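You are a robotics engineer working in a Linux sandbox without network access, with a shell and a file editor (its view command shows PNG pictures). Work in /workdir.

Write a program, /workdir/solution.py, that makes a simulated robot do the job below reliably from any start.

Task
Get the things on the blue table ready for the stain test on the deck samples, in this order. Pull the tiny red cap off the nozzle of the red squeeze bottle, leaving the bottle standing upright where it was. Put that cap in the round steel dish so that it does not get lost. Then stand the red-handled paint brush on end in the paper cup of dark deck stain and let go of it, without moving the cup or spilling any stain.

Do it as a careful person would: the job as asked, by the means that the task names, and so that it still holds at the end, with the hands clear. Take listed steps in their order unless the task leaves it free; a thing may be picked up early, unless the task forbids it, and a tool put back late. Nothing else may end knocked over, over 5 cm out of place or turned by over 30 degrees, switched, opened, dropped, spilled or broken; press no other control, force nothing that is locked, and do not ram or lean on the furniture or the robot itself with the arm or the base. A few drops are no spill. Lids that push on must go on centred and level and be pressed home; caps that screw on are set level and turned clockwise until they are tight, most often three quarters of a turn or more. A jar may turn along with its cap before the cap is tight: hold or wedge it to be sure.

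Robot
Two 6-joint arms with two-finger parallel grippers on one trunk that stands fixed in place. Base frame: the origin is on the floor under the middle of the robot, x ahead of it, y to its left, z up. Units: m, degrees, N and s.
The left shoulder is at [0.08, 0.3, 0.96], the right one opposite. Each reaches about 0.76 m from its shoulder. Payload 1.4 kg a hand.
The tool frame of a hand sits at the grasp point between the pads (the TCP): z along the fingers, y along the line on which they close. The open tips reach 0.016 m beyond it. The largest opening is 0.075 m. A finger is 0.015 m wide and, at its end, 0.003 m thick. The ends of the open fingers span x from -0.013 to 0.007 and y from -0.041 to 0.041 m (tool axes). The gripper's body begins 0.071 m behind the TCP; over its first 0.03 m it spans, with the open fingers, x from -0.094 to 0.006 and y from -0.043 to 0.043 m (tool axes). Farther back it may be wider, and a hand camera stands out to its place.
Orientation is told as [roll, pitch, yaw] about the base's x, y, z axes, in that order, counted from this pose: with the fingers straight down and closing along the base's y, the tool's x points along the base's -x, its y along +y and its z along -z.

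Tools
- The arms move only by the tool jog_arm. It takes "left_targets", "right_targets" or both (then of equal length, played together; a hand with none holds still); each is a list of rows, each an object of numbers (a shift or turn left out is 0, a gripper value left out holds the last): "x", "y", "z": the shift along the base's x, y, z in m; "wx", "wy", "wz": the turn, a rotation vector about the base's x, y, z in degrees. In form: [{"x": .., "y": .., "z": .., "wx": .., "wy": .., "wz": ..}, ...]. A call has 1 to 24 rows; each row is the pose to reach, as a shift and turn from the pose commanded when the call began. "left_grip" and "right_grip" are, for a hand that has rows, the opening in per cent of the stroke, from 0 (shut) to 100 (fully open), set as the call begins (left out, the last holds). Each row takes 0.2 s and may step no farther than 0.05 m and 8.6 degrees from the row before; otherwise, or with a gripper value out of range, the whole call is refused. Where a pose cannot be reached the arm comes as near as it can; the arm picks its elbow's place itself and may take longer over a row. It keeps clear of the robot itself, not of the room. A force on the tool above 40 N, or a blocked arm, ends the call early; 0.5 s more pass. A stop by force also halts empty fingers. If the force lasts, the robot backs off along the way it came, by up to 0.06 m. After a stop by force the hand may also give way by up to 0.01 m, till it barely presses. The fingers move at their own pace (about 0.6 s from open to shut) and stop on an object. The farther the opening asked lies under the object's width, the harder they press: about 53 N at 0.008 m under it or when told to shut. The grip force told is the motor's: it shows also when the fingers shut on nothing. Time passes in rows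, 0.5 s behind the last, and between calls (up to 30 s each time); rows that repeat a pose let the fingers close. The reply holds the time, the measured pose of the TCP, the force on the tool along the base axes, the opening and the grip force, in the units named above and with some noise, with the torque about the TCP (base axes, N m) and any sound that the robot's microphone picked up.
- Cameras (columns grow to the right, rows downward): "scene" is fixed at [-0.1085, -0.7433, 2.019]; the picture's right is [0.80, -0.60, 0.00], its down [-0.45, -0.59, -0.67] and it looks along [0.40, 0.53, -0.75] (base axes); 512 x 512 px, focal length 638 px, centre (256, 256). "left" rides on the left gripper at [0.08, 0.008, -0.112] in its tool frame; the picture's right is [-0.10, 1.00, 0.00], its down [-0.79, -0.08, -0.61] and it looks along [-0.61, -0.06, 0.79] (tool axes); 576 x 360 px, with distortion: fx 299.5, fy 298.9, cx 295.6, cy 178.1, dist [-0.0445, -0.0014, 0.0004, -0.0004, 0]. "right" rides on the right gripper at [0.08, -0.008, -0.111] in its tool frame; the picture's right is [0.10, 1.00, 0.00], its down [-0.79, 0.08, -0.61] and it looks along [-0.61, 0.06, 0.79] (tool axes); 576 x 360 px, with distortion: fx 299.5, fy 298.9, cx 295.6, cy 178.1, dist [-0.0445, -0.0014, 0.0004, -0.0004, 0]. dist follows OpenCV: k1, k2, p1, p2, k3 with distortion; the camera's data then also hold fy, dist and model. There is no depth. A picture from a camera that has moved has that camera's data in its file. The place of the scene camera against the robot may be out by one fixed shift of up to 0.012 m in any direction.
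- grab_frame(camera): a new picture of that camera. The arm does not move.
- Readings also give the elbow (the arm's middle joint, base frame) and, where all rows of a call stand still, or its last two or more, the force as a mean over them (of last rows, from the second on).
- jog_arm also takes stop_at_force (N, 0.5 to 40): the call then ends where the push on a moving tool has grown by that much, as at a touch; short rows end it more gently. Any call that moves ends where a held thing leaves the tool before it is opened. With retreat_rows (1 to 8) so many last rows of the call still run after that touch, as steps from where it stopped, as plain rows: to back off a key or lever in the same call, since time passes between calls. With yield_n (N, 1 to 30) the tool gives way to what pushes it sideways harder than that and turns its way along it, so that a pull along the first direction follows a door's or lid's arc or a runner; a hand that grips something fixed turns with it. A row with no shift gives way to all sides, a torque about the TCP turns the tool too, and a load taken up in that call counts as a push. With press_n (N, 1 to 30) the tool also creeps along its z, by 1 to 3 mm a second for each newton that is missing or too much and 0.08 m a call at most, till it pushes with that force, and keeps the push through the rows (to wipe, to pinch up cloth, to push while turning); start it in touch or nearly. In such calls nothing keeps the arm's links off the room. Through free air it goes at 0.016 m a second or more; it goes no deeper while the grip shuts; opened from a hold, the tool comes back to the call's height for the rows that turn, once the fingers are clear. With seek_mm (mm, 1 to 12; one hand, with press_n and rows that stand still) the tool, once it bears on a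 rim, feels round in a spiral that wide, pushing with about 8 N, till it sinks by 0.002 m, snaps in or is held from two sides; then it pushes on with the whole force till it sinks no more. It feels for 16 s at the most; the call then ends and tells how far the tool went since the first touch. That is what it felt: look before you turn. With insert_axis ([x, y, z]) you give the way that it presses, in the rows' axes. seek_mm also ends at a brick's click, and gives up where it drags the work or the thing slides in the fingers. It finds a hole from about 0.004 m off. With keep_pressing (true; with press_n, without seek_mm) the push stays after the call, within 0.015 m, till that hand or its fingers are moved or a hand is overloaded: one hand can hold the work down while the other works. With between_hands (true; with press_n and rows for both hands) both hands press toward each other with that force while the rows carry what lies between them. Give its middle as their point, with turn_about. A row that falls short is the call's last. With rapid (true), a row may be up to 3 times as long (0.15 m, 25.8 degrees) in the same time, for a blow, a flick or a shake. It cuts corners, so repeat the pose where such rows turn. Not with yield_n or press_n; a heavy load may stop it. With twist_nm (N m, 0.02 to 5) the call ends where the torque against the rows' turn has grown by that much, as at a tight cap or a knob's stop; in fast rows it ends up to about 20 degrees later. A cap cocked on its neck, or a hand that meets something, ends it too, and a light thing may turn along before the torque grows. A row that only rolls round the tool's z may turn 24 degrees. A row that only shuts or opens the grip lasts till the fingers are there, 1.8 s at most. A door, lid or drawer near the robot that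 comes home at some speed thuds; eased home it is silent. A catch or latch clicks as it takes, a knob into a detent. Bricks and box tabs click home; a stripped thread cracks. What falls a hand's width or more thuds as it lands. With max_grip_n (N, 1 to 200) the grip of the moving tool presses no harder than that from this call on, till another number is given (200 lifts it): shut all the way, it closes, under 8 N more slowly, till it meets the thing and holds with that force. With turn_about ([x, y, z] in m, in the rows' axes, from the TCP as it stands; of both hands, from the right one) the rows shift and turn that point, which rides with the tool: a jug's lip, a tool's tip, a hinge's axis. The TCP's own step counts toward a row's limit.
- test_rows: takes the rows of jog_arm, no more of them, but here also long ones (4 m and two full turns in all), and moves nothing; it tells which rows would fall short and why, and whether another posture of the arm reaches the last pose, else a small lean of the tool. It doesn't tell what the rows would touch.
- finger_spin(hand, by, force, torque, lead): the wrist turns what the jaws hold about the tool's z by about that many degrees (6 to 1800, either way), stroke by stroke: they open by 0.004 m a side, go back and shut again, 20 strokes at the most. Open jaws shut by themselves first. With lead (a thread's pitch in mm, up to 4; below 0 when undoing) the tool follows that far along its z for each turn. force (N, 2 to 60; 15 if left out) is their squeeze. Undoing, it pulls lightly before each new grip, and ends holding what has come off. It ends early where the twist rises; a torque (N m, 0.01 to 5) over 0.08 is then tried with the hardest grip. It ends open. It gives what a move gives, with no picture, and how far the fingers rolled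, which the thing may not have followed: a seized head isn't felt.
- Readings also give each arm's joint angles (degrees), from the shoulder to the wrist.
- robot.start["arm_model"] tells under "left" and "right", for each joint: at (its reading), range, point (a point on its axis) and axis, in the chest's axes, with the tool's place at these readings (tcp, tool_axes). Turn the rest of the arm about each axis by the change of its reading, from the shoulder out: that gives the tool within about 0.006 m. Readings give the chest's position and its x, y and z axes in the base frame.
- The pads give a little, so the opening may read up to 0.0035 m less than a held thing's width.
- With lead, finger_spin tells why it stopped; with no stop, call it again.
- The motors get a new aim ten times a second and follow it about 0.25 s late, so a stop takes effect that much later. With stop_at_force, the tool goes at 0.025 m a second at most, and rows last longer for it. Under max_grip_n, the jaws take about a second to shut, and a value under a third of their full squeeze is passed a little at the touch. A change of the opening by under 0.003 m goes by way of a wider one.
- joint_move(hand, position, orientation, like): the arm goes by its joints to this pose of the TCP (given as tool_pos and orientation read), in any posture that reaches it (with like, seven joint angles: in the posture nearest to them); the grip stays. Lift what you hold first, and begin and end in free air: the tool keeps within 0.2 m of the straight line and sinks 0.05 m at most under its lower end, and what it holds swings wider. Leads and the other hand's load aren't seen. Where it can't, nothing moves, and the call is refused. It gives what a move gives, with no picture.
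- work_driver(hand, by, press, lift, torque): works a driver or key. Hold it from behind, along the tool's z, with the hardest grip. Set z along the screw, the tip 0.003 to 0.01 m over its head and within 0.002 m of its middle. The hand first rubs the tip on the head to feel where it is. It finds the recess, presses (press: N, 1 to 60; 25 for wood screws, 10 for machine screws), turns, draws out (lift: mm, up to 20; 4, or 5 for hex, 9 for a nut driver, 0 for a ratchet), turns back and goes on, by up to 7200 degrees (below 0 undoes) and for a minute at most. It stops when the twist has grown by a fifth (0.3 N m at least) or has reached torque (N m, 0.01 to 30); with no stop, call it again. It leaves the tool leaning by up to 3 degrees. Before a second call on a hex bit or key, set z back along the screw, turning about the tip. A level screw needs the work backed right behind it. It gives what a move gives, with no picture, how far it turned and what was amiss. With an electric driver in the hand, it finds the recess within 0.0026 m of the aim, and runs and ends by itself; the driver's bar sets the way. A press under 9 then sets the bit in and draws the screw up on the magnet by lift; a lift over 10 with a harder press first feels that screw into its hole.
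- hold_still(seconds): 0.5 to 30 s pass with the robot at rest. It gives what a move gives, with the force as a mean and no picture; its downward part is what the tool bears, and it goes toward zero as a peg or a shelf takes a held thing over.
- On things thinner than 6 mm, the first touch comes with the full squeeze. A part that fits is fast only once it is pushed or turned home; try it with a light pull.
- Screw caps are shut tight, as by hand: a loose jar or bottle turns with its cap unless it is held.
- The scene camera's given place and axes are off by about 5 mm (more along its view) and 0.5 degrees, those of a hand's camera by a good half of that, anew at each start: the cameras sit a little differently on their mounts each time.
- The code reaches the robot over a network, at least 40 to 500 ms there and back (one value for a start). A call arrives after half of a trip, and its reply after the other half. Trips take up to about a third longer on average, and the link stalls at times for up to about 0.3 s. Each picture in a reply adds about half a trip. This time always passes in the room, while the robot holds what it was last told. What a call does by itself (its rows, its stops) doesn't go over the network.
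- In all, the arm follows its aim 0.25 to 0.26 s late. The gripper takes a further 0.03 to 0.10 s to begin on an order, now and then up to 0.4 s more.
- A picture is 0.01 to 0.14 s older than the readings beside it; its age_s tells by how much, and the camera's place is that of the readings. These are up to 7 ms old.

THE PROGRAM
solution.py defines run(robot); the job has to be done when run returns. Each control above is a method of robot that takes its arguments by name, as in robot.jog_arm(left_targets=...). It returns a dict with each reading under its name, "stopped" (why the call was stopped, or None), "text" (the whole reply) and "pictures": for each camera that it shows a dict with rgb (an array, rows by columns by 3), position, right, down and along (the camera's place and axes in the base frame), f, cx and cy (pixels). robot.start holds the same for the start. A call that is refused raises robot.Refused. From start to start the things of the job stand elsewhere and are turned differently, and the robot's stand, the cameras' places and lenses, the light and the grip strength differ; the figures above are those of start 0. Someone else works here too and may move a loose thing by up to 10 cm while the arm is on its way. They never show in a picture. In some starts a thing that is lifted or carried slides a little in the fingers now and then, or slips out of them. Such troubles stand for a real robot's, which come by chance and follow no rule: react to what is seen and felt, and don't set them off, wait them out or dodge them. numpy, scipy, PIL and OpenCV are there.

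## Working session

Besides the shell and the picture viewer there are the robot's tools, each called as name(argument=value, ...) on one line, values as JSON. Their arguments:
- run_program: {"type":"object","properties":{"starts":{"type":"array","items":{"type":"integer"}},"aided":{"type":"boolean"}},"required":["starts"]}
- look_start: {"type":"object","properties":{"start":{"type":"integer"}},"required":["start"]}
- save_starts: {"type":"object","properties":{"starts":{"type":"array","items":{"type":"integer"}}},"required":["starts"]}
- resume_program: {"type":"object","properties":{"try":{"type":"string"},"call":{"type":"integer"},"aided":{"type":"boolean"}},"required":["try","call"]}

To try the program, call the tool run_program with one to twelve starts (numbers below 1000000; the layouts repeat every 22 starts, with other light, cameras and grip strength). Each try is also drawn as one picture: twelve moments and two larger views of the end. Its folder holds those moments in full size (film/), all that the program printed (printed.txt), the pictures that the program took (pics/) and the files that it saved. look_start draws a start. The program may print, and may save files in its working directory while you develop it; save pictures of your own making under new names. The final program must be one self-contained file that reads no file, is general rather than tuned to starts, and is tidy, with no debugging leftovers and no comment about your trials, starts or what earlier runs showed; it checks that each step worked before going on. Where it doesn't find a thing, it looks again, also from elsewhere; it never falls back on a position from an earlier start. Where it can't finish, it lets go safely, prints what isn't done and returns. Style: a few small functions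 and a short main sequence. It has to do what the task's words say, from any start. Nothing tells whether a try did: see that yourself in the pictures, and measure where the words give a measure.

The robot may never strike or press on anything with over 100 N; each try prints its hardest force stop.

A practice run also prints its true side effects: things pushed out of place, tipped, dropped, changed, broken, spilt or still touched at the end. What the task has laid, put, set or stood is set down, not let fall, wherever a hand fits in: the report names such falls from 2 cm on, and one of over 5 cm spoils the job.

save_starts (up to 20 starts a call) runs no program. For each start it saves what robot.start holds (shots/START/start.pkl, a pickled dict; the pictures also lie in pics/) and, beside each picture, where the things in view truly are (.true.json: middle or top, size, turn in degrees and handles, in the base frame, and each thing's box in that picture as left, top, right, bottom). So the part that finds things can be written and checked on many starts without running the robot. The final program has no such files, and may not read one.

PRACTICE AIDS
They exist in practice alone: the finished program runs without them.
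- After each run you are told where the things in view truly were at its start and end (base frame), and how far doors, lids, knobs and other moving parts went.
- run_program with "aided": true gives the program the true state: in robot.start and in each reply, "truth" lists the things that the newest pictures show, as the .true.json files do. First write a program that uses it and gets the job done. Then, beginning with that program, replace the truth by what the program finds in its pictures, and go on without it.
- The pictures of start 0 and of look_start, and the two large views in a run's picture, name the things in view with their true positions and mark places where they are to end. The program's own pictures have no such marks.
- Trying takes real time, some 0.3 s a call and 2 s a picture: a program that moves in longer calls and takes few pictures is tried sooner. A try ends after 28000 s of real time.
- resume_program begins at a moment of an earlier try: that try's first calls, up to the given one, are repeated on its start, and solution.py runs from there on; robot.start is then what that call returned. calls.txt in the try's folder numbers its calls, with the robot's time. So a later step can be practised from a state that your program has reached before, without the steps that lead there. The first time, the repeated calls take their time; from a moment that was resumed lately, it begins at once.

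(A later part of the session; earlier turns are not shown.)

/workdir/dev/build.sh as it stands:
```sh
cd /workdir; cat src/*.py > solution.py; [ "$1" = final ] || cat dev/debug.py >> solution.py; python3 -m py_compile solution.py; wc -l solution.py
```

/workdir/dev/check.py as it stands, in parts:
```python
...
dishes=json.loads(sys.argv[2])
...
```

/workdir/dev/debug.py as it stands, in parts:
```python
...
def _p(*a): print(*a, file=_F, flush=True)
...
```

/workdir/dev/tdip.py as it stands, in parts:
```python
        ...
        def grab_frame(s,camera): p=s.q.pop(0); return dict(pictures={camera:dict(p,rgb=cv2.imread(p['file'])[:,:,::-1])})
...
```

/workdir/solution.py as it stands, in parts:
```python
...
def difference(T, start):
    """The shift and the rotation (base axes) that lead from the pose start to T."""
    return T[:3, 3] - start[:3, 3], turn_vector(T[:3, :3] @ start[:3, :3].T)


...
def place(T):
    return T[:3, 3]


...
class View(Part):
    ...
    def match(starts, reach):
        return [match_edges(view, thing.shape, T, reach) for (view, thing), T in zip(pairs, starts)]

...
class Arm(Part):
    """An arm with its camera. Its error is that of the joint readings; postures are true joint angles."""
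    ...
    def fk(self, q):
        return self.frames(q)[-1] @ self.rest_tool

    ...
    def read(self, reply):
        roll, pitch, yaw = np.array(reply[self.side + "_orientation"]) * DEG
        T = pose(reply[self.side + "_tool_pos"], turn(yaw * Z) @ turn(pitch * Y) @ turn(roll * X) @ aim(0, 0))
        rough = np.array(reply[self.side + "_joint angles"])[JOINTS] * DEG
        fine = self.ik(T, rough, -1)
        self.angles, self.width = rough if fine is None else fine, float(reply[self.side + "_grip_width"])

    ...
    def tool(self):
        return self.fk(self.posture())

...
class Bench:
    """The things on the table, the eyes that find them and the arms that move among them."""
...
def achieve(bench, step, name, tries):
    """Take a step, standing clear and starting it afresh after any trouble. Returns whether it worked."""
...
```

View /workdir/dev/s.jpg

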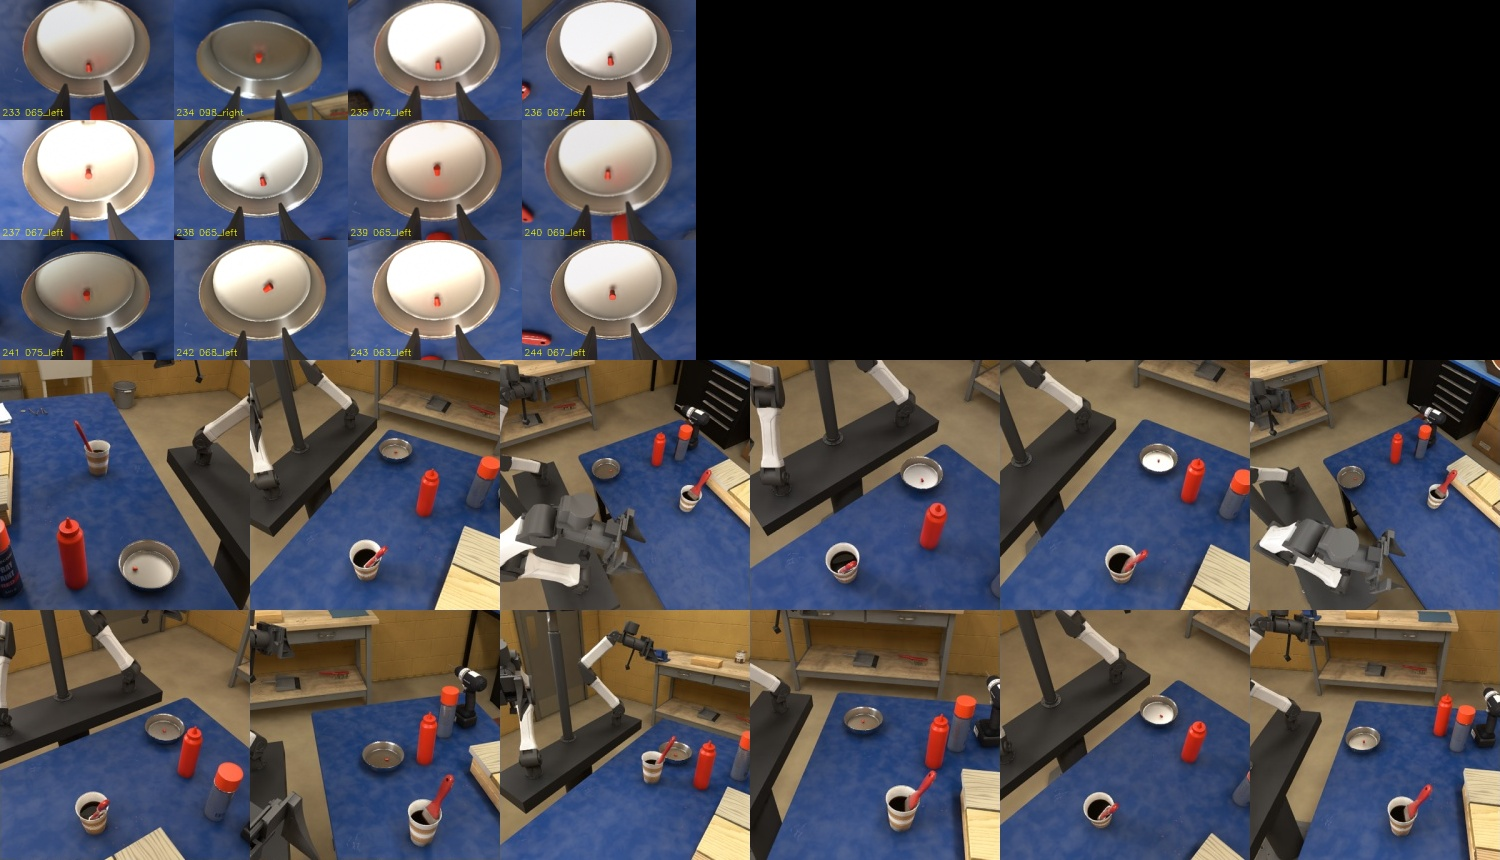

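run_program(starts=[44003,44004,44005,44006,44007,44008,44010,44011,44012,44014,44019,44021])

```text
start 44003: the program ran to its end; ended at 213 s after 162 calls; force stops 0; side effects: none; picture: runs/104_start44003/film.png
truly, at the start (base frame, m): red squeeze bottle middle [0.665, 0.147, 1.006], turned -76.0 degrees; nozzle cap middle [0.665, 0.147, 1.119], turned -76.0 degrees; steel parts dish middle [0.512, 0.15, 0.921], turned -69.0 degrees; paint brush middle [0.403, -0.072, 0.908], turned -114.0 degrees; stain cup top [0.552, -0.142, 0.905], turned 77.0 degrees
truly, at the end (base frame, m): red squeeze bottle middle [0.664, 0.148, 1.006], turned -76.0 degrees; steel parts dish middle [0.512, 0.15, 0.921], turned -69.0 degrees; paint brush middle [0.581, -0.134, 1.009], turned -165.0 degrees; stain cup top [0.552, -0.142, 0.905], turned 76.0 degrees
truly, parts that move: drill chuck turns from 0 (shut) to 360 (open) degrees: 0 at the start, 0 to 0 on the way, 0 at the end; drill clutch ring turns from 0 (shut) to 330 (open) degrees: 210 at the start, 210 to 210 on the way, 210 at the end; drill direction switch slides from 0 (shut) to 6 (open) mm: 0 at the start, 0 to 0 on the way, 0 at the end; drill trigger slides from 0 (shut) to 8 (open) mm: -0 at the start, -0 to -0 on the way, -0 at the end
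Could not yet stand the brush in the cup: the brush has been moved.
All done.

start 44004: the program ran to its end; ended at 155 s after 119 calls; force stops 0; side effects: none; picture: runs/104_start44004/film.png
truly, at the start (base frame, m): red squeeze bottle middle [0.723, 0.073, 1.006], turned 103.0 degrees; nozzle cap middle [0.723, 0.073, 1.119], turned 103.0 degrees; steel parts dish middle [0.381, 0.248, 0.921], turned -48.0 degrees; paint brush middle [0.4, -0.124, 0.908], turned -97.0 degrees; stain cup top [0.669, -0.198, 0.905], turned -17.0 degrees
truly, at the end (base frame, m): red squeeze bottle middle [0.723, 0.073, 1.006], turned 103.0 degrees; steel parts dish middle [0.381, 0.248, 0.921], turned -48.0 degrees; paint brush middle [0.698, -0.194, 1.01], turned -173.0 degrees; stain cup top [0.669, -0.198, 0.905], turned -17.0 degrees
truly, parts that move: drill direction switch slides from 0 (shut) to 6 (open) mm: 0 at the start, 0 to 0 on the way, 0 at the end; drill clutch ring turns from 0 (shut) to 330 (open) degrees: 210 at the start, 210 to 210 on the way, 210 at the end; drill chuck turns from 0 (shut) to 360 (open) degrees: 0 at the start, 0 to 0 on the way, 0 at the end; drill trigger slides from 0 (shut) to 8 (open) mm: -0 at the start, -0 to -0 on the way, -0 at the end; stain remover spray trigger turns from 0 (shut) to 20 (open) degrees: -0 at the start, -0 to -0 on the way, -0 at the end
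All done.

start 44005: the program ran to its end; ended at 198 s after 154 calls; force stops 0; side effects: none; picture: runs/104_start44005/film.png
truly, at the start (base frame, m): red squeeze bottle middle [0.604, -0.018, 1.006], turned -77.0 degrees; nozzle cap middle [0.604, -0.018, 1.119], turned -77.0 degrees; steel parts dish middle [0.44, 0.014, 0.921], turned -155.0 degrees; paint brush middle [0.495, -0.246, 0.908], turned -138.0 degrees; stain cup top [0.526, -0.417, 0.905], turned -127.0 degrees; cup of deck stain middle [0.526, -0.417, 0.956], turned -127.0 degrees
truly, at the end (base frame, m): red squeeze bottle middle [0.604, -0.018, 1.006], turned -77.0 degrees; steel parts dish middle [0.44, 0.014, 0.921], turned -155.0 degrees; paint brush middle [0.554, -0.425, 1.01], turned 164.0 degrees; stain cup top [0.526, -0.417, 0.905], turned -127.0 degrees; cup of deck stain middle [0.526, -0.417, 0.956], turned -127.0 degrees
truly, parts that move: drill clutch ring turns from 0 (shut) to 330 (open) degrees: 210 at the start, 210 to 210 on the way, 210 at the end; drill direction switch slides from 0 (shut) to 6 (open) mm: 0 at the start, 0 to 0 on the way, 0 at the end; drill chuck turns from 0 (shut) to 360 (open) degrees: 0 at the start, 0 to 0 on the way, 0 at the end; drill trigger slides from 0 (shut) to 8 (open) mm: -0 at the start, -0 to -0 on the way, -0 at the end
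Could not yet stand the brush in the cup: the brush has been moved.
All done.

start 44006: the program ran to its end; ended at 158 s after 119 calls; force stops 0; side effects: none; picture: runs/104_start44006/film.png
truly, at the start (base frame, m): red squeeze bottle middle [0.747, -0.036, 1.006], turned -109.0 degrees; nozzle cap middle [0.747, -0.036, 1.119], turned -109.0 degrees; steel parts dish middle [0.471, 0.036, 0.921], turned -150.0 degrees; paint brush middle [0.431, -0.15, 0.908], turned -159.0 degrees; stain cup top [0.564, -0.356, 0.905], turned -120.0 degrees; cup of deck stain middle [0.564, -0.356, 0.956], turned -120.0 degrees
truly, at the end (base frame, m): red squeeze bottle middle [0.747, -0.035, 1.006], turned -109.0 degrees; steel parts dish middle [0.471, 0.036, 0.921], turned -150.0 degrees; paint brush middle [0.594, -0.359, 1.009], turned 175.0 degrees; stain cup top [0.564, -0.356, 0.905], turned -120.0 degrees
truly, parts that move: drill direction switch slides from 0 (shut) to 6 (open) mm: 0 at the start, 0 to 0 on the way, 0 at the end; drill trigger slides from 0 (shut) to 8 (open) mm: -0 at the start, -0 to -0 on the way, -0 at the end; drill clutch ring turns from 0 (shut) to 330 (open) degrees: 210 at the start, 210 to 210 on the way, 210 at the end; drill chuck turns from 0 (shut) to 360 (open) degrees: 0 at the start, 0 to 0 on the way, 0 at the end; stain remover spray trigger turns from 0 (shut) to 20 (open) degrees: -0 at the start, -0 to -0 on the way, -0 at the end
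Could not yet pull the cap off the bottle: the bottle is not where the right hand looks for it.
All done.

start 44007: the program ran to its end; ended at 145 s after 113 calls; force stops 0; side effects: none; picture: runs/104_start44007/film.png
truly, at the start (base frame, m): red squeeze bottle middle [0.698, 0.028, 1.006], turned 141.0 degrees; steel parts dish middle [0.392, 0.229, 0.921], turned 80.0 degrees; paint brush middle [0.468, -0.124, 0.908], turned -33.0 degrees; cup of deck stain middle [0.565, -0.3, 0.956], turned 87.0 degrees
truly, at the end (base frame, m): red squeeze bottle middle [0.698, 0.028, 1.006], turned 141.0 degrees; steel parts dish middle [0.392, 0.229, 0.921], turned 80.0 degrees; paint brush middle [0.595, -0.301, 1.009], turned 178.0 degrees; stain cup top [0.565, -0.3, 0.905], turned 87.0 degrees
truly, parts that move: drill direction switch slides from 0 (shut) to 6 (open) mm: 0 at the start, 0 to 0 on the way, 0 at the end; drill clutch ring turns from 0 (shut) to 330 (open) degrees: 210 at the start, 210 to 210 on the way, 210 at the end; drill trigger slides from 0 (shut) to 8 (open) mm: -0 at the start, -0 to -0 on the way, -0 at the end; drill chuck turns from 0 (shut) to 360 (open) degrees: 0 at the start, 0 to 0 on the way, 0 at the end; stain remover spray trigger turns from 0 (shut) to 20 (open) degrees: -0 at the start, -0 to -0 on the way, -0 at the end
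All done.

start 44008: the program ran to its end; ended at 206 s after 150 calls; force stops 0; side effects: none; picture: runs/104_start44008/film.png
truly, at the start (base frame, m): red squeeze bottle middle [0.679, 0.071, 1.006], turned -134.0 degrees; steel parts dish middle [0.433, 0.167, 0.921], turned -10.0 degrees; paint brush middle [0.494, -0.077, 0.908], turned -151.0 degrees; cup of deck stain middle [0.56, -0.338, 0.956], turned 126.0 degrees
truly, at the end (base frame, m): red squeeze bottle middle [0.679, 0.071, 1.006], turned -134.0 degrees; steel parts dish middle [0.433, 0.167, 0.921], turned -10.0 degrees; paint brush middle [0.589, -0.34, 1.01], turned 175.0 degrees; stain cup top [0.56, -0.338, 0.905], turned 126.0 degrees
truly, parts that move: drill chuck turns from 0 (shut) to 360 (open) degrees: 0 at the start, 0 to 0 on the way, 0 at the end; drill clutch ring turns from 0 (shut) to 330 (open) degrees: 210 at the start, 210 to 210 on the way, 210 at the end; drill direction switch slides from 0 (shut) to 6 (open) mm: 0 at the start, 0 to 0 on the way, 0 at the end; drill trigger slides from 0 (shut) to 8 (open) mm: -0 at the start, -0 to -0 on the way, -0 at the end
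All done.

start 44010: the program ran to its end; ended at 143 s after 109 calls; force stops 0; side effects: none; picture: runs/104_start44010/film.png
truly, at the start (base frame, m): red squeeze bottle middle [0.704, 0.296, 1.006], turned -103.0 degrees; steel parts dish middle [0.525, 0.231, 0.921], turned 172.0 degrees; paint brush middle [0.377, -0.138, 0.908], turned 105.0 degrees; stain cup top [0.578, -0.197, 0.905], turned -7.0 degrees; cup of deck stain middle [0.578, -0.197, 0.956], turned -7.0 degrees
truly, at the end (base frame, m): red squeeze bottle middle [0.704, 0.296, 1.006], turned -103.0 degrees; steel parts dish middle [0.525, 0.231, 0.921], turned 172.0 degrees; paint brush middle [0.606, -0.19, 1.01], turned -166.0 degrees; stain cup top [0.578, -0.197, 0.905], turned -7.0 degrees
truly, parts that move: drill chuck turns from 0 (shut) to 360 (open) degrees: 0 at the start, 0 to 0 on the way, 0 at the end; drill clutch ring turns from 0 (shut) to 330 (open) degrees: 210 at the start, 210 to 210 on the way, 210 at the end; drill trigger slides from 0 (shut) to 8 (open) mm: -0 at the start, -0 to -0 on the way, -0 at the end; drill direction switch slides from 0 (shut) to 6 (open) mm: 0 at the start, 0 to 0 on the way, 0 at the end
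All done.

start 44011: the program ran to its end; ended at 174 s after 132 calls; force stops 0; side effects: none; picture: runs/104_start44011/film.png
truly, at the start (base frame, m): red squeeze bottle middle [0.801, 0.212, 1.006], turned -88.0 degrees; nozzle cap middle [0.801, 0.212, 1.119], turned -88.0 degrees; steel parts dish middle [0.42, 0.071, 0.921], turned -146.0 degrees; paint brush middle [0.508, -0.166, 0.908], turned -144.0 degrees; stain cup top [0.697, -0.241, 0.905], turned -149.0 degrees; cup of deck stain middle [0.697, -0.241, 0.956], turned -149.0 degrees
truly, at the end (base frame, m): red squeeze bottle middle [0.801, 0.212, 1.006], turned -88.0 degrees; nozzle cap middle [0.415, 0.086, 0.918], turned 48.0 degrees; steel parts dish middle [0.42, 0.071, 0.921], turned -146.0 degrees; paint brush middle [0.726, -0.239, 1.01], turned -175.0 degrees; stain cup top [0.697, -0.241, 0.905], turned -149.0 degrees
truly, parts that move: drill clutch ring turns from 0 (shut) to 330 (open) degrees: 210 at the start, 210 to 210 on the way, 210 at the end; drill direction switch slides from 0 (shut) to 6 (open) mm: 0 at the start, 0 to 0 on the way, 0 at the end; drill chuck turns from 0 (shut) to 360 (open) degrees: 0 at the start, 0 to 0 on the way, 0 at the end; stain remover spray trigger turns from 0 (shut) to 20 (open) degrees: -0 at the start, -0 to -0 on the way, -0 at the end
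Could not yet stand the brush in the cup: the brush has been moved.
All done.

start 44012: the program ran to its end; ended at 147 s after 113 calls; force stops 0; side effects: none; picture: runs/104_start44012/film.png
truly, at the start (base frame, m): red squeeze bottle middle [0.654, 0.133, 1.006], turned -92.0 degrees; nozzle cap middle [0.654, 0.133, 1.119], turned -92.0 degrees; steel parts dish middle [0.455, 0.199, 0.921], turned -87.0 degrees; paint brush middle [0.43, -0.055, 0.908], turned 110.0 degrees; cup of deck stain middle [0.686, -0.322, 0.956], turned -122.0 degrees
truly, at the end (base frame, m): red squeeze bottle middle [0.654, 0.133, 1.006], turned -92.0 degrees; steel parts dish middle [0.455, 0.199, 0.921], turned -87.0 degrees; paint brush middle [0.716, -0.325, 1.009], turned 175.0 degrees; stain cup top [0.686, -0.322, 0.905], turned -122.0 degrees
truly, parts that move: drill chuck turns from 0 (shut) to 360 (open) degrees: 0 at the start, 0 to 0 on the way, 0 at the end; drill clutch ring turns from 0 (shut) to 330 (open) degrees: 210 at the start, 210 to 210 on the way, 210 at the end; drill direction switch slides from 0 (shut) to 6 (open) mm: 0 at the start, 0 to 0 on the way, 0 at the end; drill trigger slides from 0 (shut) to 8 (open) mm: -0 at the start, -0 to -0 on the way, -0 at the end; stain remover spray trigger turns from 0 (shut) to 20 (open) degrees: -0 at the start, -0 to -0 on the way, -0 at the end
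All done.

start 44014: the program ran to its end; ended at 186 s after 139 calls; force stops 0; side effects: none; picture: runs/104_start44014/film.png
truly, at the start (base frame, m): red squeeze bottle middle [0.652, -0.12, 1.006], turned 26.0 degrees; nozzle cap middle [0.652, -0.12, 1.119], turned 26.0 degrees; steel parts dish middle [0.417, 0.129, 0.921], turned -141.0 degrees; paint brush middle [0.512, -0.285, 0.908], turned 24.0 degrees; cup of deck stain middle [0.582, -0.429, 0.956], turned -145.0 degrees
truly, at the end (base frame, m): red squeeze bottle middle [0.652, -0.12, 1.006], turned 26.0 degrees; steel parts dish middle [0.417, 0.129, 0.921], turned -141.0 degrees; paint brush middle [0.61, -0.436, 1.01], turned 166.0 degrees; stain cup top [0.582, -0.429, 0.905], turned -145.0 degrees
truly, parts that move: drill direction switch slides from 0 (shut) to 6 (open) mm: 0 at the start, 0 to 0 on the way, 0 at the end; drill trigger slides from 0 (shut) to 8 (open) mm: -0 at the start, -0 to -0 on the way, -0 at the end; drill clutch ring turns from 0 (shut) to 330 (open) degrees: 210 at the start, 210 to 210 on the way, 210 at the end; drill chuck turns from 0 (shut) to 360 (open) degrees: 0 at the start, 0 to 0 on the way, 0 at the end; stain remover spray trigger turns from 0 (shut) to 20 (open) degrees: -0 at the start, -0 to -0 on the way, -0 at the end
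All done.

start 44019: the program ran to its end; ended at 284 s after 205 calls; force stops 0; side effects: none; picture: runs/104_start44019/film.png
truly, at the start (base frame, m): red squeeze bottle middle [0.636, 0.189, 1.006], turned 141.0 degrees; steel parts dish middle [0.444, 0.233, 0.921], turned -34.0 degrees; paint brush middle [0.492, 0.008, 0.908], turned 164.0 degrees; stain cup top [0.66, -0.172, 0.905], turned -3.0 degrees
truly, at the end (base frame, m): red squeeze bottle middle [0.633, 0.188, 1.006], turned 140.0 degrees; steel parts dish middle [0.444, 0.233, 0.921], turned -34.0 degrees; paint brush middle [0.69, -0.167, 1.009], turned -171.0 degrees; stain cup top [0.66, -0.172, 0.905], turned -3.0 degrees
truly, parts that move: drill chuck turns from 0 (shut) to 360 (open) degrees: 0 at the start, 0 to 0 on the way, 0 at the end; drill clutch ring turns from 0 (shut) to 330 (open) degrees: 210 at the start, 210 to 210 on the way, 210 at the end; drill direction switch slides from 0 (shut) to 6 (open) mm: 0 at the start, 0 to 0 on the way, 0 at the end; drill trigger slides from 0 (shut) to 8 (open) mm: -0 at the start, -0 to -0 on the way, -0 at the end; stain remover spray trigger turns from 0 (shut) to 20 (open) degrees: -0 at the start, -0 to -0 on the way, -0 at the end
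Could not yet pull the cap off the bottle: the cap did not come off.
All done.

start 44021: the program ran to its end; ended at 143 s after 113 calls; force stops 0; side effects: none; picture: runs/104_start44021/film.png
truly, at the start (base frame, m): red squeeze bottle middle [0.698, 0.02, 1.006], turned 78.0 degrees; nozzle cap middle [0.698, 0.02, 1.119], turned 78.0 degrees; steel parts dish middle [0.531, 0.13, 0.921], turned 150.0 degrees; paint brush middle [0.353, -0.2, 0.908], turned -82.0 degrees; stain cup top [0.522, -0.065, 0.905], turned 91.0 degrees; cup of deck stain middle [0.522, -0.065, 0.956], turned 91.0 degrees
truly, at the end (base frame, m): red squeeze bottle middle [0.698, 0.02, 1.006], turned 78.0 degrees; nozzle cap middle [0.546, 0.121, 0.918], turned 47.0 degrees; steel parts dish middle [0.531, 0.13, 0.921], turned 150.0 degrees; paint brush middle [0.549, -0.052, 1.009], turned -153.0 degrees; stain cup top [0.522, -0.065, 0.905], turned 90.0 degrees
truly, parts that move: drill direction switch slides from 0 (shut) to 6 (open) mm: 0 at the start, 0 to 0 on the way, 0 at the end; drill clutch ring turns from 0 (shut) to 330 (open) degrees: 210 at the start, 210 to 210 on the way, 210 at the end; drill trigger slides from 0 (shut) to 8 (open) mm: -0 at the start, -0 to -0 on the way, -0 at the end; drill chuck turns from 0 (shut) to 360 (open) degrees: 0 at the start, 0 to 0 on the way, 0 at the end
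All done.
```

```bash
cd /workdir && cat > dev/sheet.sh <<'EOS'
cd /workdir; python3 dev/check.py "runs/$1_*" "$(cat dev/dishes.json)" && python3 - <<'EOF'
import cv2,numpy as np
a=cv2.imread('dev/s.png'); b=cv2.imread('dev/s.jpg')
ta=[cv2.resize(a[r*200:(r+1)*200,c*290:(c+1)*290],(200,138),interpolation=cv2.INTER_AREA) for r in range(a.shape[0]//200) for c in range(4)]
tb=[cv2.resize(b[r*250:(r+1)*250,c*400+75:c*400+325],(200,200),interpolation=cv2.INTER_AREA) for r in range(b.shape[0]//250) for c in range(4)]
t=[np.vstack(p) for p in zip(ta,tb)]; t+=[t[0]*0]*(-len(t)%6)
cv2.imwrite('dev/s.jpg',np.vstack([np.hstack(t[i:i+6]) for i in range(0,len(t),6)]))
EOF
EOS
sh dev/sheet.sh 104; for s in 44006 44019; do ls runs/104_start$s/pics/*.png | sed -n 14,40p | xargs -n1 basename | tr '\n' ' '; echo; done
```

```text
029_right.png 030_scene.png 033_right.png 034_scene.png 036_right.png 037_scene.png 041_right.png 042_scene.png 048_right.png 055_right.png 060_right.png 061_scene.png 062_scene.png 063_scene.png 065_right.png 066_scene.png 073_right.png 074_scene.png 077_scene.png 078_scene.png 082_right.png 083_scene.png 085_right.png 086_scene.png 088_right.png 089_scene.png 093_scene.png 
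029_left.png 030_scene.png 032_left.png 033_scene.png 035_left.png 036_scene.png 038_left.png 039_scene.png 043_left.png 060_left.png 062_left.png 068_scene.png 072_left.png 073_scene.png 075_left.png 076_scene.png 078_left.png 079_scene.png 082_left.png 083_scene.png 090_left.png 096_left.png 104_left.png 105_scene.png 106_scene.png 108_left.png 109_scene.png 
```

View /workdir/dev/s.jpg

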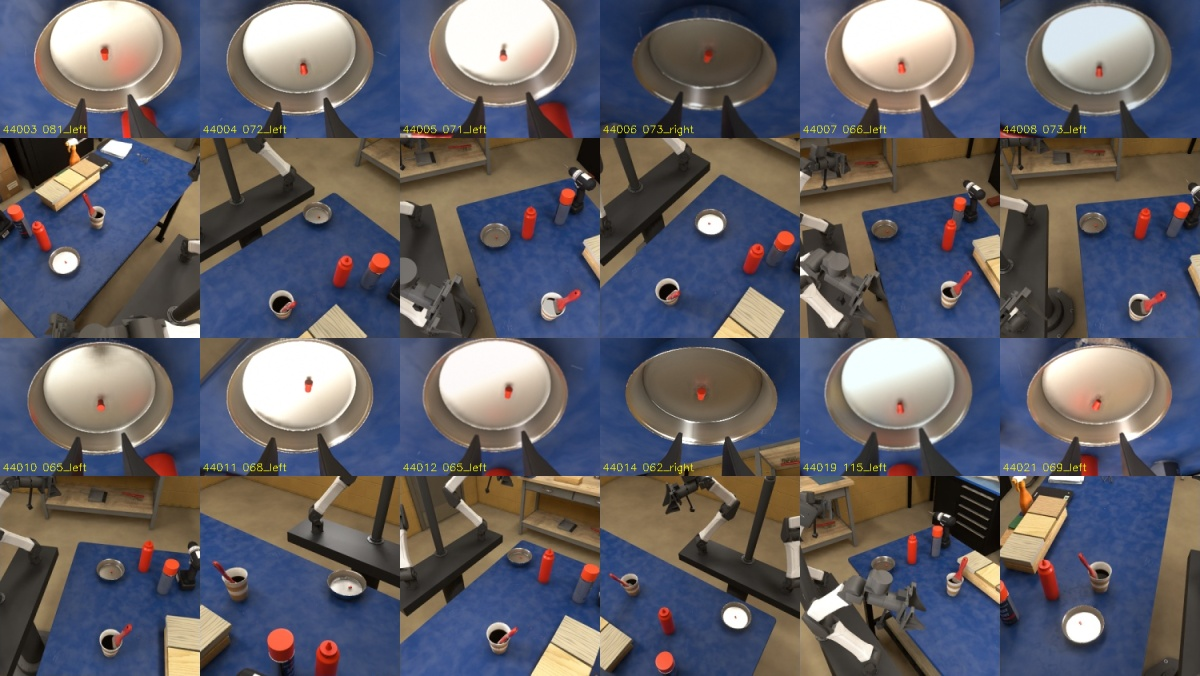

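```bash
cd /workdir && python3 - <<'EOF'
import cv2,numpy as np
t=[]
for d,ns in (('runs/104_start44006/pics/',['029_right','041_right','055_right','060_right']),('runs/104_start44019/pics/',['038_left','043_left','060_left','062_left'])):
  for n in ns:
    im=cv2.imread(d+n+'.png')[0:280,130:460].copy(); cv2.putText(im,n,(3,16),0,.6,(0,255,255),2); t.append(im)
cv2.imwrite('dev/s.jpg',np.vstack([np.hstack(t[:4]),np.hstack(t[4:])]))
EOF
sed -n 30,58p runs/104_start44019/calls.txt | cut -c1-100 | paste - - - -; grep -h "nozzle_height" runs/0[89]*/trace.txt runs/101*/trace.txt | head -40 | paste - - 
```

```text
30 50.3 s grab_frame	31 51.5 s jog_arm	32 51.6 s grab_frame	33 51.8 s grab_frame
34 52.9 s jog_arm	35 57.9 s jog_arm	36 58.0 s grab_frame	37 59.4 s jog_arm
38 60.2 s jog_arm	39 61.0 s jog_arm	40 61.9 s jog_arm	41 62.7 s jog_arm
42 63.6 s jog_arm	43 64.4 s jog_arm	44 65.2 s jog_arm	45 66.1 s jog_arm
46 66.9 s jog_arm	47 67.8 s jog_arm	48 68.6 s jog_arm	49 69.5 s jog_arm
50 70.3 s jog_arm	51 70.5 s grab_frame	52 72.4 s jog_arm	53 72.6 s grab_frame
54 74.5 s jog_arm	55 77.6 s jog_arm	56 81.8 s jog_arm	57 82.0 s grab_frame
58 85.2 s jog_arm			
41 pull_cap/tug/nozzle_height/nozzle_height ['bottle'] [[1.0]] d [[-1.5, 0.5, -0.2]]	41 nozzle_height -13.1 z 1125.9
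45 pull_cap/tug/nozzle_height/nozzle_height ['bottle'] [[0.99]] d [[0.3, 1.3, 0.8]]	45 nozzle_height -23.5 z 1137.4
37 pull_cap/tug/nozzle_height/nozzle_height ['bottle'] [[0.99]] d [[0.5, -0.1, -0.1]]	37 nozzle_height -9.2 z 1122.2
41 pull_cap/tug/nozzle_height/nozzle_height ['bottle'] [[0.99]] d [[0.0, 0.5, 1.0]]	41 nozzle_height -14.0 z 1128.1
41 pull_cap/tug/nozzle_height/nozzle_height ['bottle'] [[0.96]] d [[-1.5, 0.5, -0.3]]	41 nozzle_height -10.7 z 1123.5
46 pull_cap/tug/nozzle_height/nozzle_height ['bottle'] [[0.95]] d [[-0.2, 0.3, 1.3]]	46 nozzle_height -23.6 z 1138.0
45 pull_cap/tug/nozzle_height/nozzle_height ['bottle'] [[0.96]] d [[-0.3, 0.3, 0.2]]	45 nozzle_height -10.0 z 1123.3
50 pull_cap/tug/nozzle_height/nozzle_height ['bottle'] [[1.0]] d [[0.0, 0.4, 1.1]]	50 nozzle_height -28.0 z 1142.2
40 pull_cap/tug/nozzle_height/nozzle_height ['bottle'] [[0.91]] d [[-0.9, -0.9, -0.3]]	40 nozzle_height -9.9 z 1122.7
43 pull_cap/tug/nozzle_height/nozzle_height ['bottle'] [[0.95]] d [[-2.5, -1.0, 0.3]]	43 nozzle_height -19.5 z 1132.9
35 pull_cap/tug/nozzle_height/nozzle_height ['bottle'] [[0.98]] d [[0.5, 0.0, 0.1]]	35 nozzle_height -6.7 z 1119.9
37 pull_cap/tug/nozzle_height/nozzle_height ['bottle'] [[0.99]] d [[0.4, 0.2, 1.0]]	37 nozzle_height -13.9 z 1128.0
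39 pull_cap/tug/nozzle_height/nozzle_height ['bottle'] [[0.93]] d [[-0.8, 0.0, -0.2]]	39 nozzle_height -9.9 z 1122.8
41 pull_cap/tug/nozzle_height/nozzle_height ['bottle'] [[0.94]] d [[-0.6, -0.3, 0.2]]	41 nozzle_height -18.7 z 1132.0
```

View /workdir/dev/s.jpg

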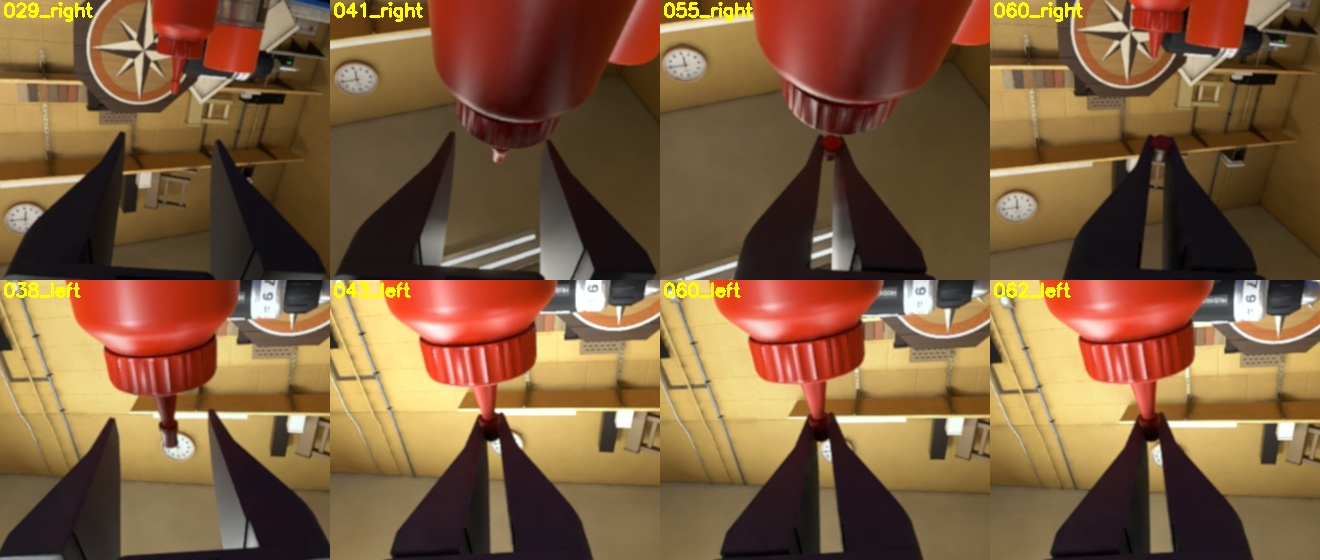

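```bash
cd /workdir && cat > dev/hook_tug.py <<'EOF'


_pull = Arm.pull
def _true(a):
    r = _R.r.grab_frame(camera=a.side)
    return [(t.get("name"), t.get("middle")) for t in r.get("truth", []) if "bottle" in str(t.get("name")) or "cap" in str(t.get("name"))]
def pull(s, d):
    _pull(s, d)
    _p("PULL z", round(place(s.tool())[2] * 1000, 1), "xy", (place(s.tool())[:2] * 1000).round(1), "lead", (difference(s.command, s.fk(s.angles))[0] * 1000).round(0), "F", _R.last[s.side + "_force"], "w", s.width, s.heard, _true(s))
Arm.pull = pull
def _run(robot):
    bench = Bench(robot)
    achieve(bench, Bench.survey, "look", 3)
    achieve(bench, pull_cap, "pull", 5)
EOF
sh dev/build.sh; cat dev/hook_tug.py >> solution.py; cat dev/hook_track.py | head -20
```

```text
1344 solution.py

_jog0, _dip0, _T = Arm.jog, dip_brush, dict(on=None)
def _jog(s, poses, **k):
    try: _jog0(s, poses, **k)
    finally:
        b = _T["on"]
        if b and s is _T["arm"] and norm((place(s.tool()) - place(b.cup.pose()))[:2]) < .15:
            t = s.robot.r.grab_frame(camera=b.other(s).side).get("truth") or []
            t = {x["name"]: x for x in (t["things"] if isinstance(t, dict) else t)}
            if "paint brush" in t and "stain cup" in t:
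                c, h = np.array(t["paint brush"]["centre"]), np.array(t["paint brush"]["handles"][0]); ax = unit(h - c); cup = np.r_[t["stain cup"]["top"][:2], TABLE]
                est = (place(b.brush.pose()) - place(b.cup.pose())) * 1000 if b.brush.T is not None else np.zeros(3)
                _T.setdefault("cup", cup)
                _p(_R.n, "TRACK", sys._getframe(2).f_code.co_name, "cup", ((cup - _T["cup"])[:2] * 1000).round(), "tip", ((c - .111 * ax - cup) * 1000).round(), "est", est.round(), "lean", (ax[:2] / DEG).round(), "lead", (difference(s.command, s.fk(s.angles))[0] * 1000).round())
def dip_brush(b):
    _T.update(on=b, arm=b.brush.holder)
    try: return _dip0(b)
    finally: _T["on"] = None
Arm.jog = _jog
```

run_program(starts=[44019,225,234], aided=true)

```text
start 44019: the program ran to its end; ended at 68 s after 46 calls; force stops 0; side effects: ketchup/cap is still touched; picture: runs/105_start44019/film.png
truly, at the start (base frame, m): red squeeze bottle middle [0.636, 0.189, 1.006], turned 141.0 degrees; steel parts dish middle [0.444, 0.233, 0.921], turned -34.0 degrees; paint brush middle [0.492, 0.008, 0.908], turned 164.0 degrees; stain cup top [0.66, -0.172, 0.905], turned -3.0 degrees
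truly, at the end (base frame, m): red squeeze bottle middle [0.636, 0.189, 1.006], turned 141.0 degrees; nozzle cap middle [0.476, 0.223, 1.123], turned 138.0 degrees; steel parts dish middle [0.444, 0.233, 0.921], turned -34.0 degrees; paint brush middle [0.492, 0.008, 0.908], turned 164.0 degrees; stain cup top [0.66, -0.172, 0.905], turned -3.0 degrees; red can cap middle [0.808, 0.162, 1.082], turned -165.0 degrees; spray paint can middle [0.808, 0.162, 0.991], turned -165.0 degrees; drill chuck middle [0.909, 0.295, 1.108], turned to 0.0 degrees (shut 0.0, open 360.0); drill clutch ring middle [0.917, 0.256, 1.108], turned to 210.0 degrees (shut 0.0, open 330.0); drill direction switch middle [0.922, 0.219, 1.073], slid to 0.0 (shut 0.0, open 0.006)
truly, parts that move: drill chuck turns from 0 (shut) to 360 (open) degrees: 0 at the start, 0 to 0 on the way, 0 at the end; drill clutch ring turns from 0 (shut) to 330 (open) degrees: 210 at the start, 210 to 210 on the way, 210 at the end; drill direction switch slides from 0 (shut) to 6 (open) mm: 0 at the start, 0 to 0 on the way, 0 at the end; drill trigger slides from 0 (shut) to 8 (open) mm: -0 at the start, -0 to -0 on the way, -0 at the end

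start 225: the program ran to its end; ended at 92 s after 55 calls; force stops 0; side effects: ketchup/cap is still touched; picture: runs/105_start225/film.png
truly, at the start (base frame, m): red squeeze bottle middle [0.604, -0.018, 1.006], turned -77.0 degrees; nozzle cap middle [0.604, -0.018, 1.119], turned -77.0 degrees; steel parts dish middle [0.44, 0.014, 0.921], turned -155.0 degrees; paint brush middle [0.495, -0.246, 0.908], turned -138.0 degrees; stain cup top [0.526, -0.417, 0.905], turned -127.0 degrees; cup of deck stain middle [0.526, -0.417, 0.956], turned -127.0 degrees
truly, at the end (base frame, m): red squeeze bottle middle [0.604, -0.018, 1.006], turned -77.0 degrees; nozzle cap middle [0.465, 0.064, 1.121], turned -81.0 degrees; steel parts dish middle [0.44, 0.014, 0.921], turned -155.0 degrees; paint brush middle [0.495, -0.246, 0.908], turned -138.0 degrees; stain cup top [0.526, -0.417, 0.905], turned -127.0 degrees; red can cap middle [0.808, 0.012, 1.082], turned -165.0 degrees; spray paint can middle [0.808, 0.012, 0.991], turned -165.0 degrees; cup of deck stain middle [0.526, -0.417, 0.956], turned -127.0 degrees
truly, parts that move: drill clutch ring turns from 0 (shut) to 330 (open) degrees: 210 at the start, 210 to 210 on the way, 210 at the end; drill direction switch slides from 0 (shut) to 6 (open) mm: 0 at the start, 0 to 0 on the way, 0 at the end; drill chuck turns from 0 (shut) to 360 (open) degrees: 0 at the start, 0 to 0 on the way, 0 at the end; drill trigger slides from 0 (shut) to 8 (open) mm: -0 at the start, -0 to -0 on the way, -0 at the end

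start 234: the program ran to its end; ended at 75 s after 47 calls; force stops 0; side effects: ketchup/cap is still touched; picture: runs/105_start234/film.png
truly, at the start (base frame, m): red squeeze bottle middle [0.652, -0.12, 1.006], turned 26.0 degrees; nozzle cap middle [0.652, -0.12, 1.119], turned 26.0 degrees; steel parts dish middle [0.417, 0.129, 0.921], turned -141.0 degrees; paint brush middle [0.512, -0.285, 0.908], turned 24.0 degrees; stain cup top [0.582, -0.429, 0.905], turned -145.0 degrees; cup of deck stain middle [0.582, -0.429, 0.956], turned -145.0 degrees
truly, at the end (base frame, m): red squeeze bottle middle [0.652, -0.119, 1.006], turned 26.0 degrees; nozzle cap middle [0.496, -0.167, 1.118], turned 27.0 degrees; steel parts dish middle [0.417, 0.129, 0.921], turned -141.0 degrees; paint brush middle [0.512, -0.285, 0.908], turned 24.0 degrees; stain cup top [0.582, -0.429, 0.905], turned -145.0 degrees; cup of deck stain middle [0.582, -0.429, 0.956], turned -145.0 degrees; red can cap middle [0.808, 0.012, 1.082], turned -165.0 degrees; spray paint can middle [0.808, 0.012, 0.991], turned -165.0 degrees; plastic deck sample middle [0.877, -0.262, 0.988], turned -89.0 degrees
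truly, parts that move: drill direction switch slides from 0 (shut) to 6 (open) mm: 0 at the start, 0 to 0 on the way, 0 at the end; drill trigger slides from 0 (shut) to 8 (open) mm: -0 at the start, -0 to -0 on the way, -0 at the end; drill clutch ring turns from 0 (shut) to 330 (open) degrees: 210 at the start, 210 to 210 on the way, 210 at the end; drill chuck turns from 0 (shut) to 360 (open) degrees: 0 at the start, 0 to 0 on the way, 0 at the end
```

```bash
cd /workdir && sh dev/build.sh final; md5sum solution.py; for s in 44019 225 234; do echo == $s; grep -h "PULL\|nozzle_height -\|pinch_cap" runs/105_start$s/trace.txt | cut -c1-200; done; echo; python3 - <<'EOF'
import glob,re
# rise of the tool at the end of the tug versus the parting seen, over the debug runs
rows=[]
for f in sorted(glob.glob('/workdir/runs/*/trace.txt')):
    v=[(int(l.split()[0]),float(l.split()[2]),float(l.split()[4])) for l in open(f) if re.match(r'\d+ nozzle_height -?\d',l)]
    if len(v)>=2: rows.append((f.split('/')[3],v[1][0]-v[0][0]-1,round(v[1][2]-v[0][2],1),round(v[0][1]-v[1][1],1),len(v)))
print(len(rows)); print([r for r in rows if r[3]<4.5 or r[1]>7])
EOF
```

```text
1281 solution.py
5c2f5d99531617e3e6849e6d90d66c02  solution.py
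== 44019
36 pull_cap/pinch_cap left calls 2 miss [ 0.1  0.1 -0.9]
37 pull_cap/pinch_cap left grip 0 0.0073 35.8
38 nozzle_height -6.6 z 1119.9
PULL z 1126.9 xy [629.6 189.8] lead [-2.  5. 15.] F [1.7, -0.4, -1.9] w 0.0073 pop [('red squeeze bottle', None), ('nozzle cap', None), ('red can cap', None)]
40 nozzle_height -12.1 z 1126.2
== 225
37 pull_cap/pinch_cap left calls 3 miss [-0.4  0.7  0.8]
38 pull_cap/pinch_cap left grip 0 0.0073 37.1
39 nozzle_height -9.1 z 1121.8
PULL z 1123.9 xy [600.5 -20.9] lead [-3.  2. 14.] F [1.1, -1.1, 0.5] w 0.0073  [('red squeeze bottle', None), ('nozzle cap', None), ('red can cap', None)]
PULL z 1123.9 xy [600.5 -21. ] lead [-3.  2. 18.] F [-3.9, 1.4, -3.8] w 0.0073  [('red squeeze bottle', None), ('nozzle cap', None), ('red can cap', None)]
PULL z 1124.6 xy [600.6 -20.5] lead [-4.  2. 21.] F [3.5, -2.1, 0.6] w 0.0073  [('red squeeze bottle', None), ('nozzle cap', None), ('red can cap', None)]
PULL z 1124.4 xy [600.8 -20.4] lead [-4.  2. 26.] F [-3.7, 1.5, -4.5] w 0.0072  [('red squeeze bottle', None), ('nozzle cap', None), ('red can cap', None)]
PULL z 1140.5 xy [601.4 -22.1] lead [-5.  3. 13.] F [7.0, -3.4, 1.2] w 0.0072 pop [('red squeeze bottle', None), ('nozzle cap', None), ('red can cap', None)]
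45 nozzle_height -27.3 z 1141.0
== 234
35 pull_cap/pinch_cap right calls 1 miss [-0.  -0.  -1.5]
36 pull_cap/pinch_cap right grip 0 0.0066 33.5
37 nozzle_height -9.1 z 1122.1
PULL z 1125.4 xy [ 648.6 -121.9] lead [-1. -3. 19.] F [-2.7, -1.1, -2.7] w 0.0066 pop [('red squeeze bottle', None), ('nozzle cap', None), ('red can cap', None)]
PULL z 1132.0 xy [ 649.4 -120.7] lead [-2. -4. 16.] F [-4.4, -1.6, -3.4] w 0.0066 pop [('red squeeze bottle', None), ('nozzle cap', None), ('red can cap', None)]
40 nozzle_height -18.9 z 1132.7

70
[('037_start66', 11, 27.2, 25.6, 2), ('038_start76', 9, 24.7, 22.5, 2), ('038_start78', 1, 0.5, 0.9, 5)]
```

```bash
cd /workdir && python3 - <<'EOF'
import ast,re,collections
src=open('solution.py').read(); t=ast.parse(src)
words=collections.Counter(re.findall(r'\w+',src))
names=set()
for n in ast.walk(t):
    if isinstance(n,(ast.FunctionDef,ast.ClassDef)): names.add(n.name)
    if isinstance(n,ast.Name) and isinstance(n.ctx,ast.Store): names.add(n.id)
    if isinstance(n,ast.Attribute) and isinstance(n.ctx,ast.Store): names.add(n.attr)
print('used once:',[n for n in names if words[n]==1])
fs=[(n.end_lineno-n.lineno+1,n.name) for n in ast.walk(t) if isinstance(n,ast.FunctionDef)]
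print(len(fs),sorted(fs)[-6:])
for n in ast.walk(t):
    if isinstance(n,ast.FunctionDef):
        used={m.id for m in ast.walk(n) if isinstance(m,ast.Name) and isinstance(m.ctx,ast.Load)}
        un=[a.arg for a in n.args.args if a.arg not in used and a.arg!='self']+[m.id for m in ast.walk(n) if isinstance(m,ast.Name) and isinstance(m.ctx,ast.Store) and m.id not in used and m.id!='_']
        if un: print(n.name,un)
EOF
grep -n "open(\|pickle\|truth\|import\|print(" solution.py; grep -n -i "trial\|start [0-9]\|run [0-9]\|debug\|layout\|earlier" solution.py; grep -n "#" solution.py | cut -c1-150
```

```text
used once: []
141 [(20, 'pick_brush'), (20, 'travel'), (22, 'pull_cap'), (23, 'dip_brush'), (32, 'outline'), (33, 'fit')]
6:import itertools
8:import cv2
9:import numpy as np
10:from numpy.linalg import inv, norm
11:from scipy.optimize import least_squares
1269:            print(f"Could not yet {name}: {trouble}.")
1281:    print("Not done: " + ", ".join(name for _, name in steps) + "." if steps else "All done.")
22:# ---------------------------------------------------------------- geometry
71:# ---------------------------------------------------------------- the things
136:# ---------------------------------------------------------------- seeing
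378:# ---------------------------------------------------------------- the robot
380:JOINTS = [0, 1, 3, 4, 5, 6]  # the third reading belongs to no joint
614:# ---------------------------------------------------------------- the bench
616:SEEN = 0.55  # the share of an outline that shows a thing to be there
621:PASSING = 0.024  # the room that a moving hand or load needs
796:        arm.command = arm.fk(arm.angles)  # in free air the two agree
799:# ---------------------------------------------------------------- planning
801:TIGHT, ROOM, AMPLE = 0.002, 0.012, 0.035  # clearances: the least, a good one, and all that is of use
802:NECK, FERRULE = 0.15, 0.075  # where the brush may be gripped, counted from its tip
971:# ---------------------------------------------------------------- the steps
973:# heights of the brush's tip: clear of the cup's rim, just over its bottom, and at rest
975:GENTLY = 15  # newtons of grip on the cap
976:LEAN = 15 * DEG  # nearly the lean at which the brush comes to rest on the cup's side
978:# what shows of the brush, and the height and lean that it goes to next
```

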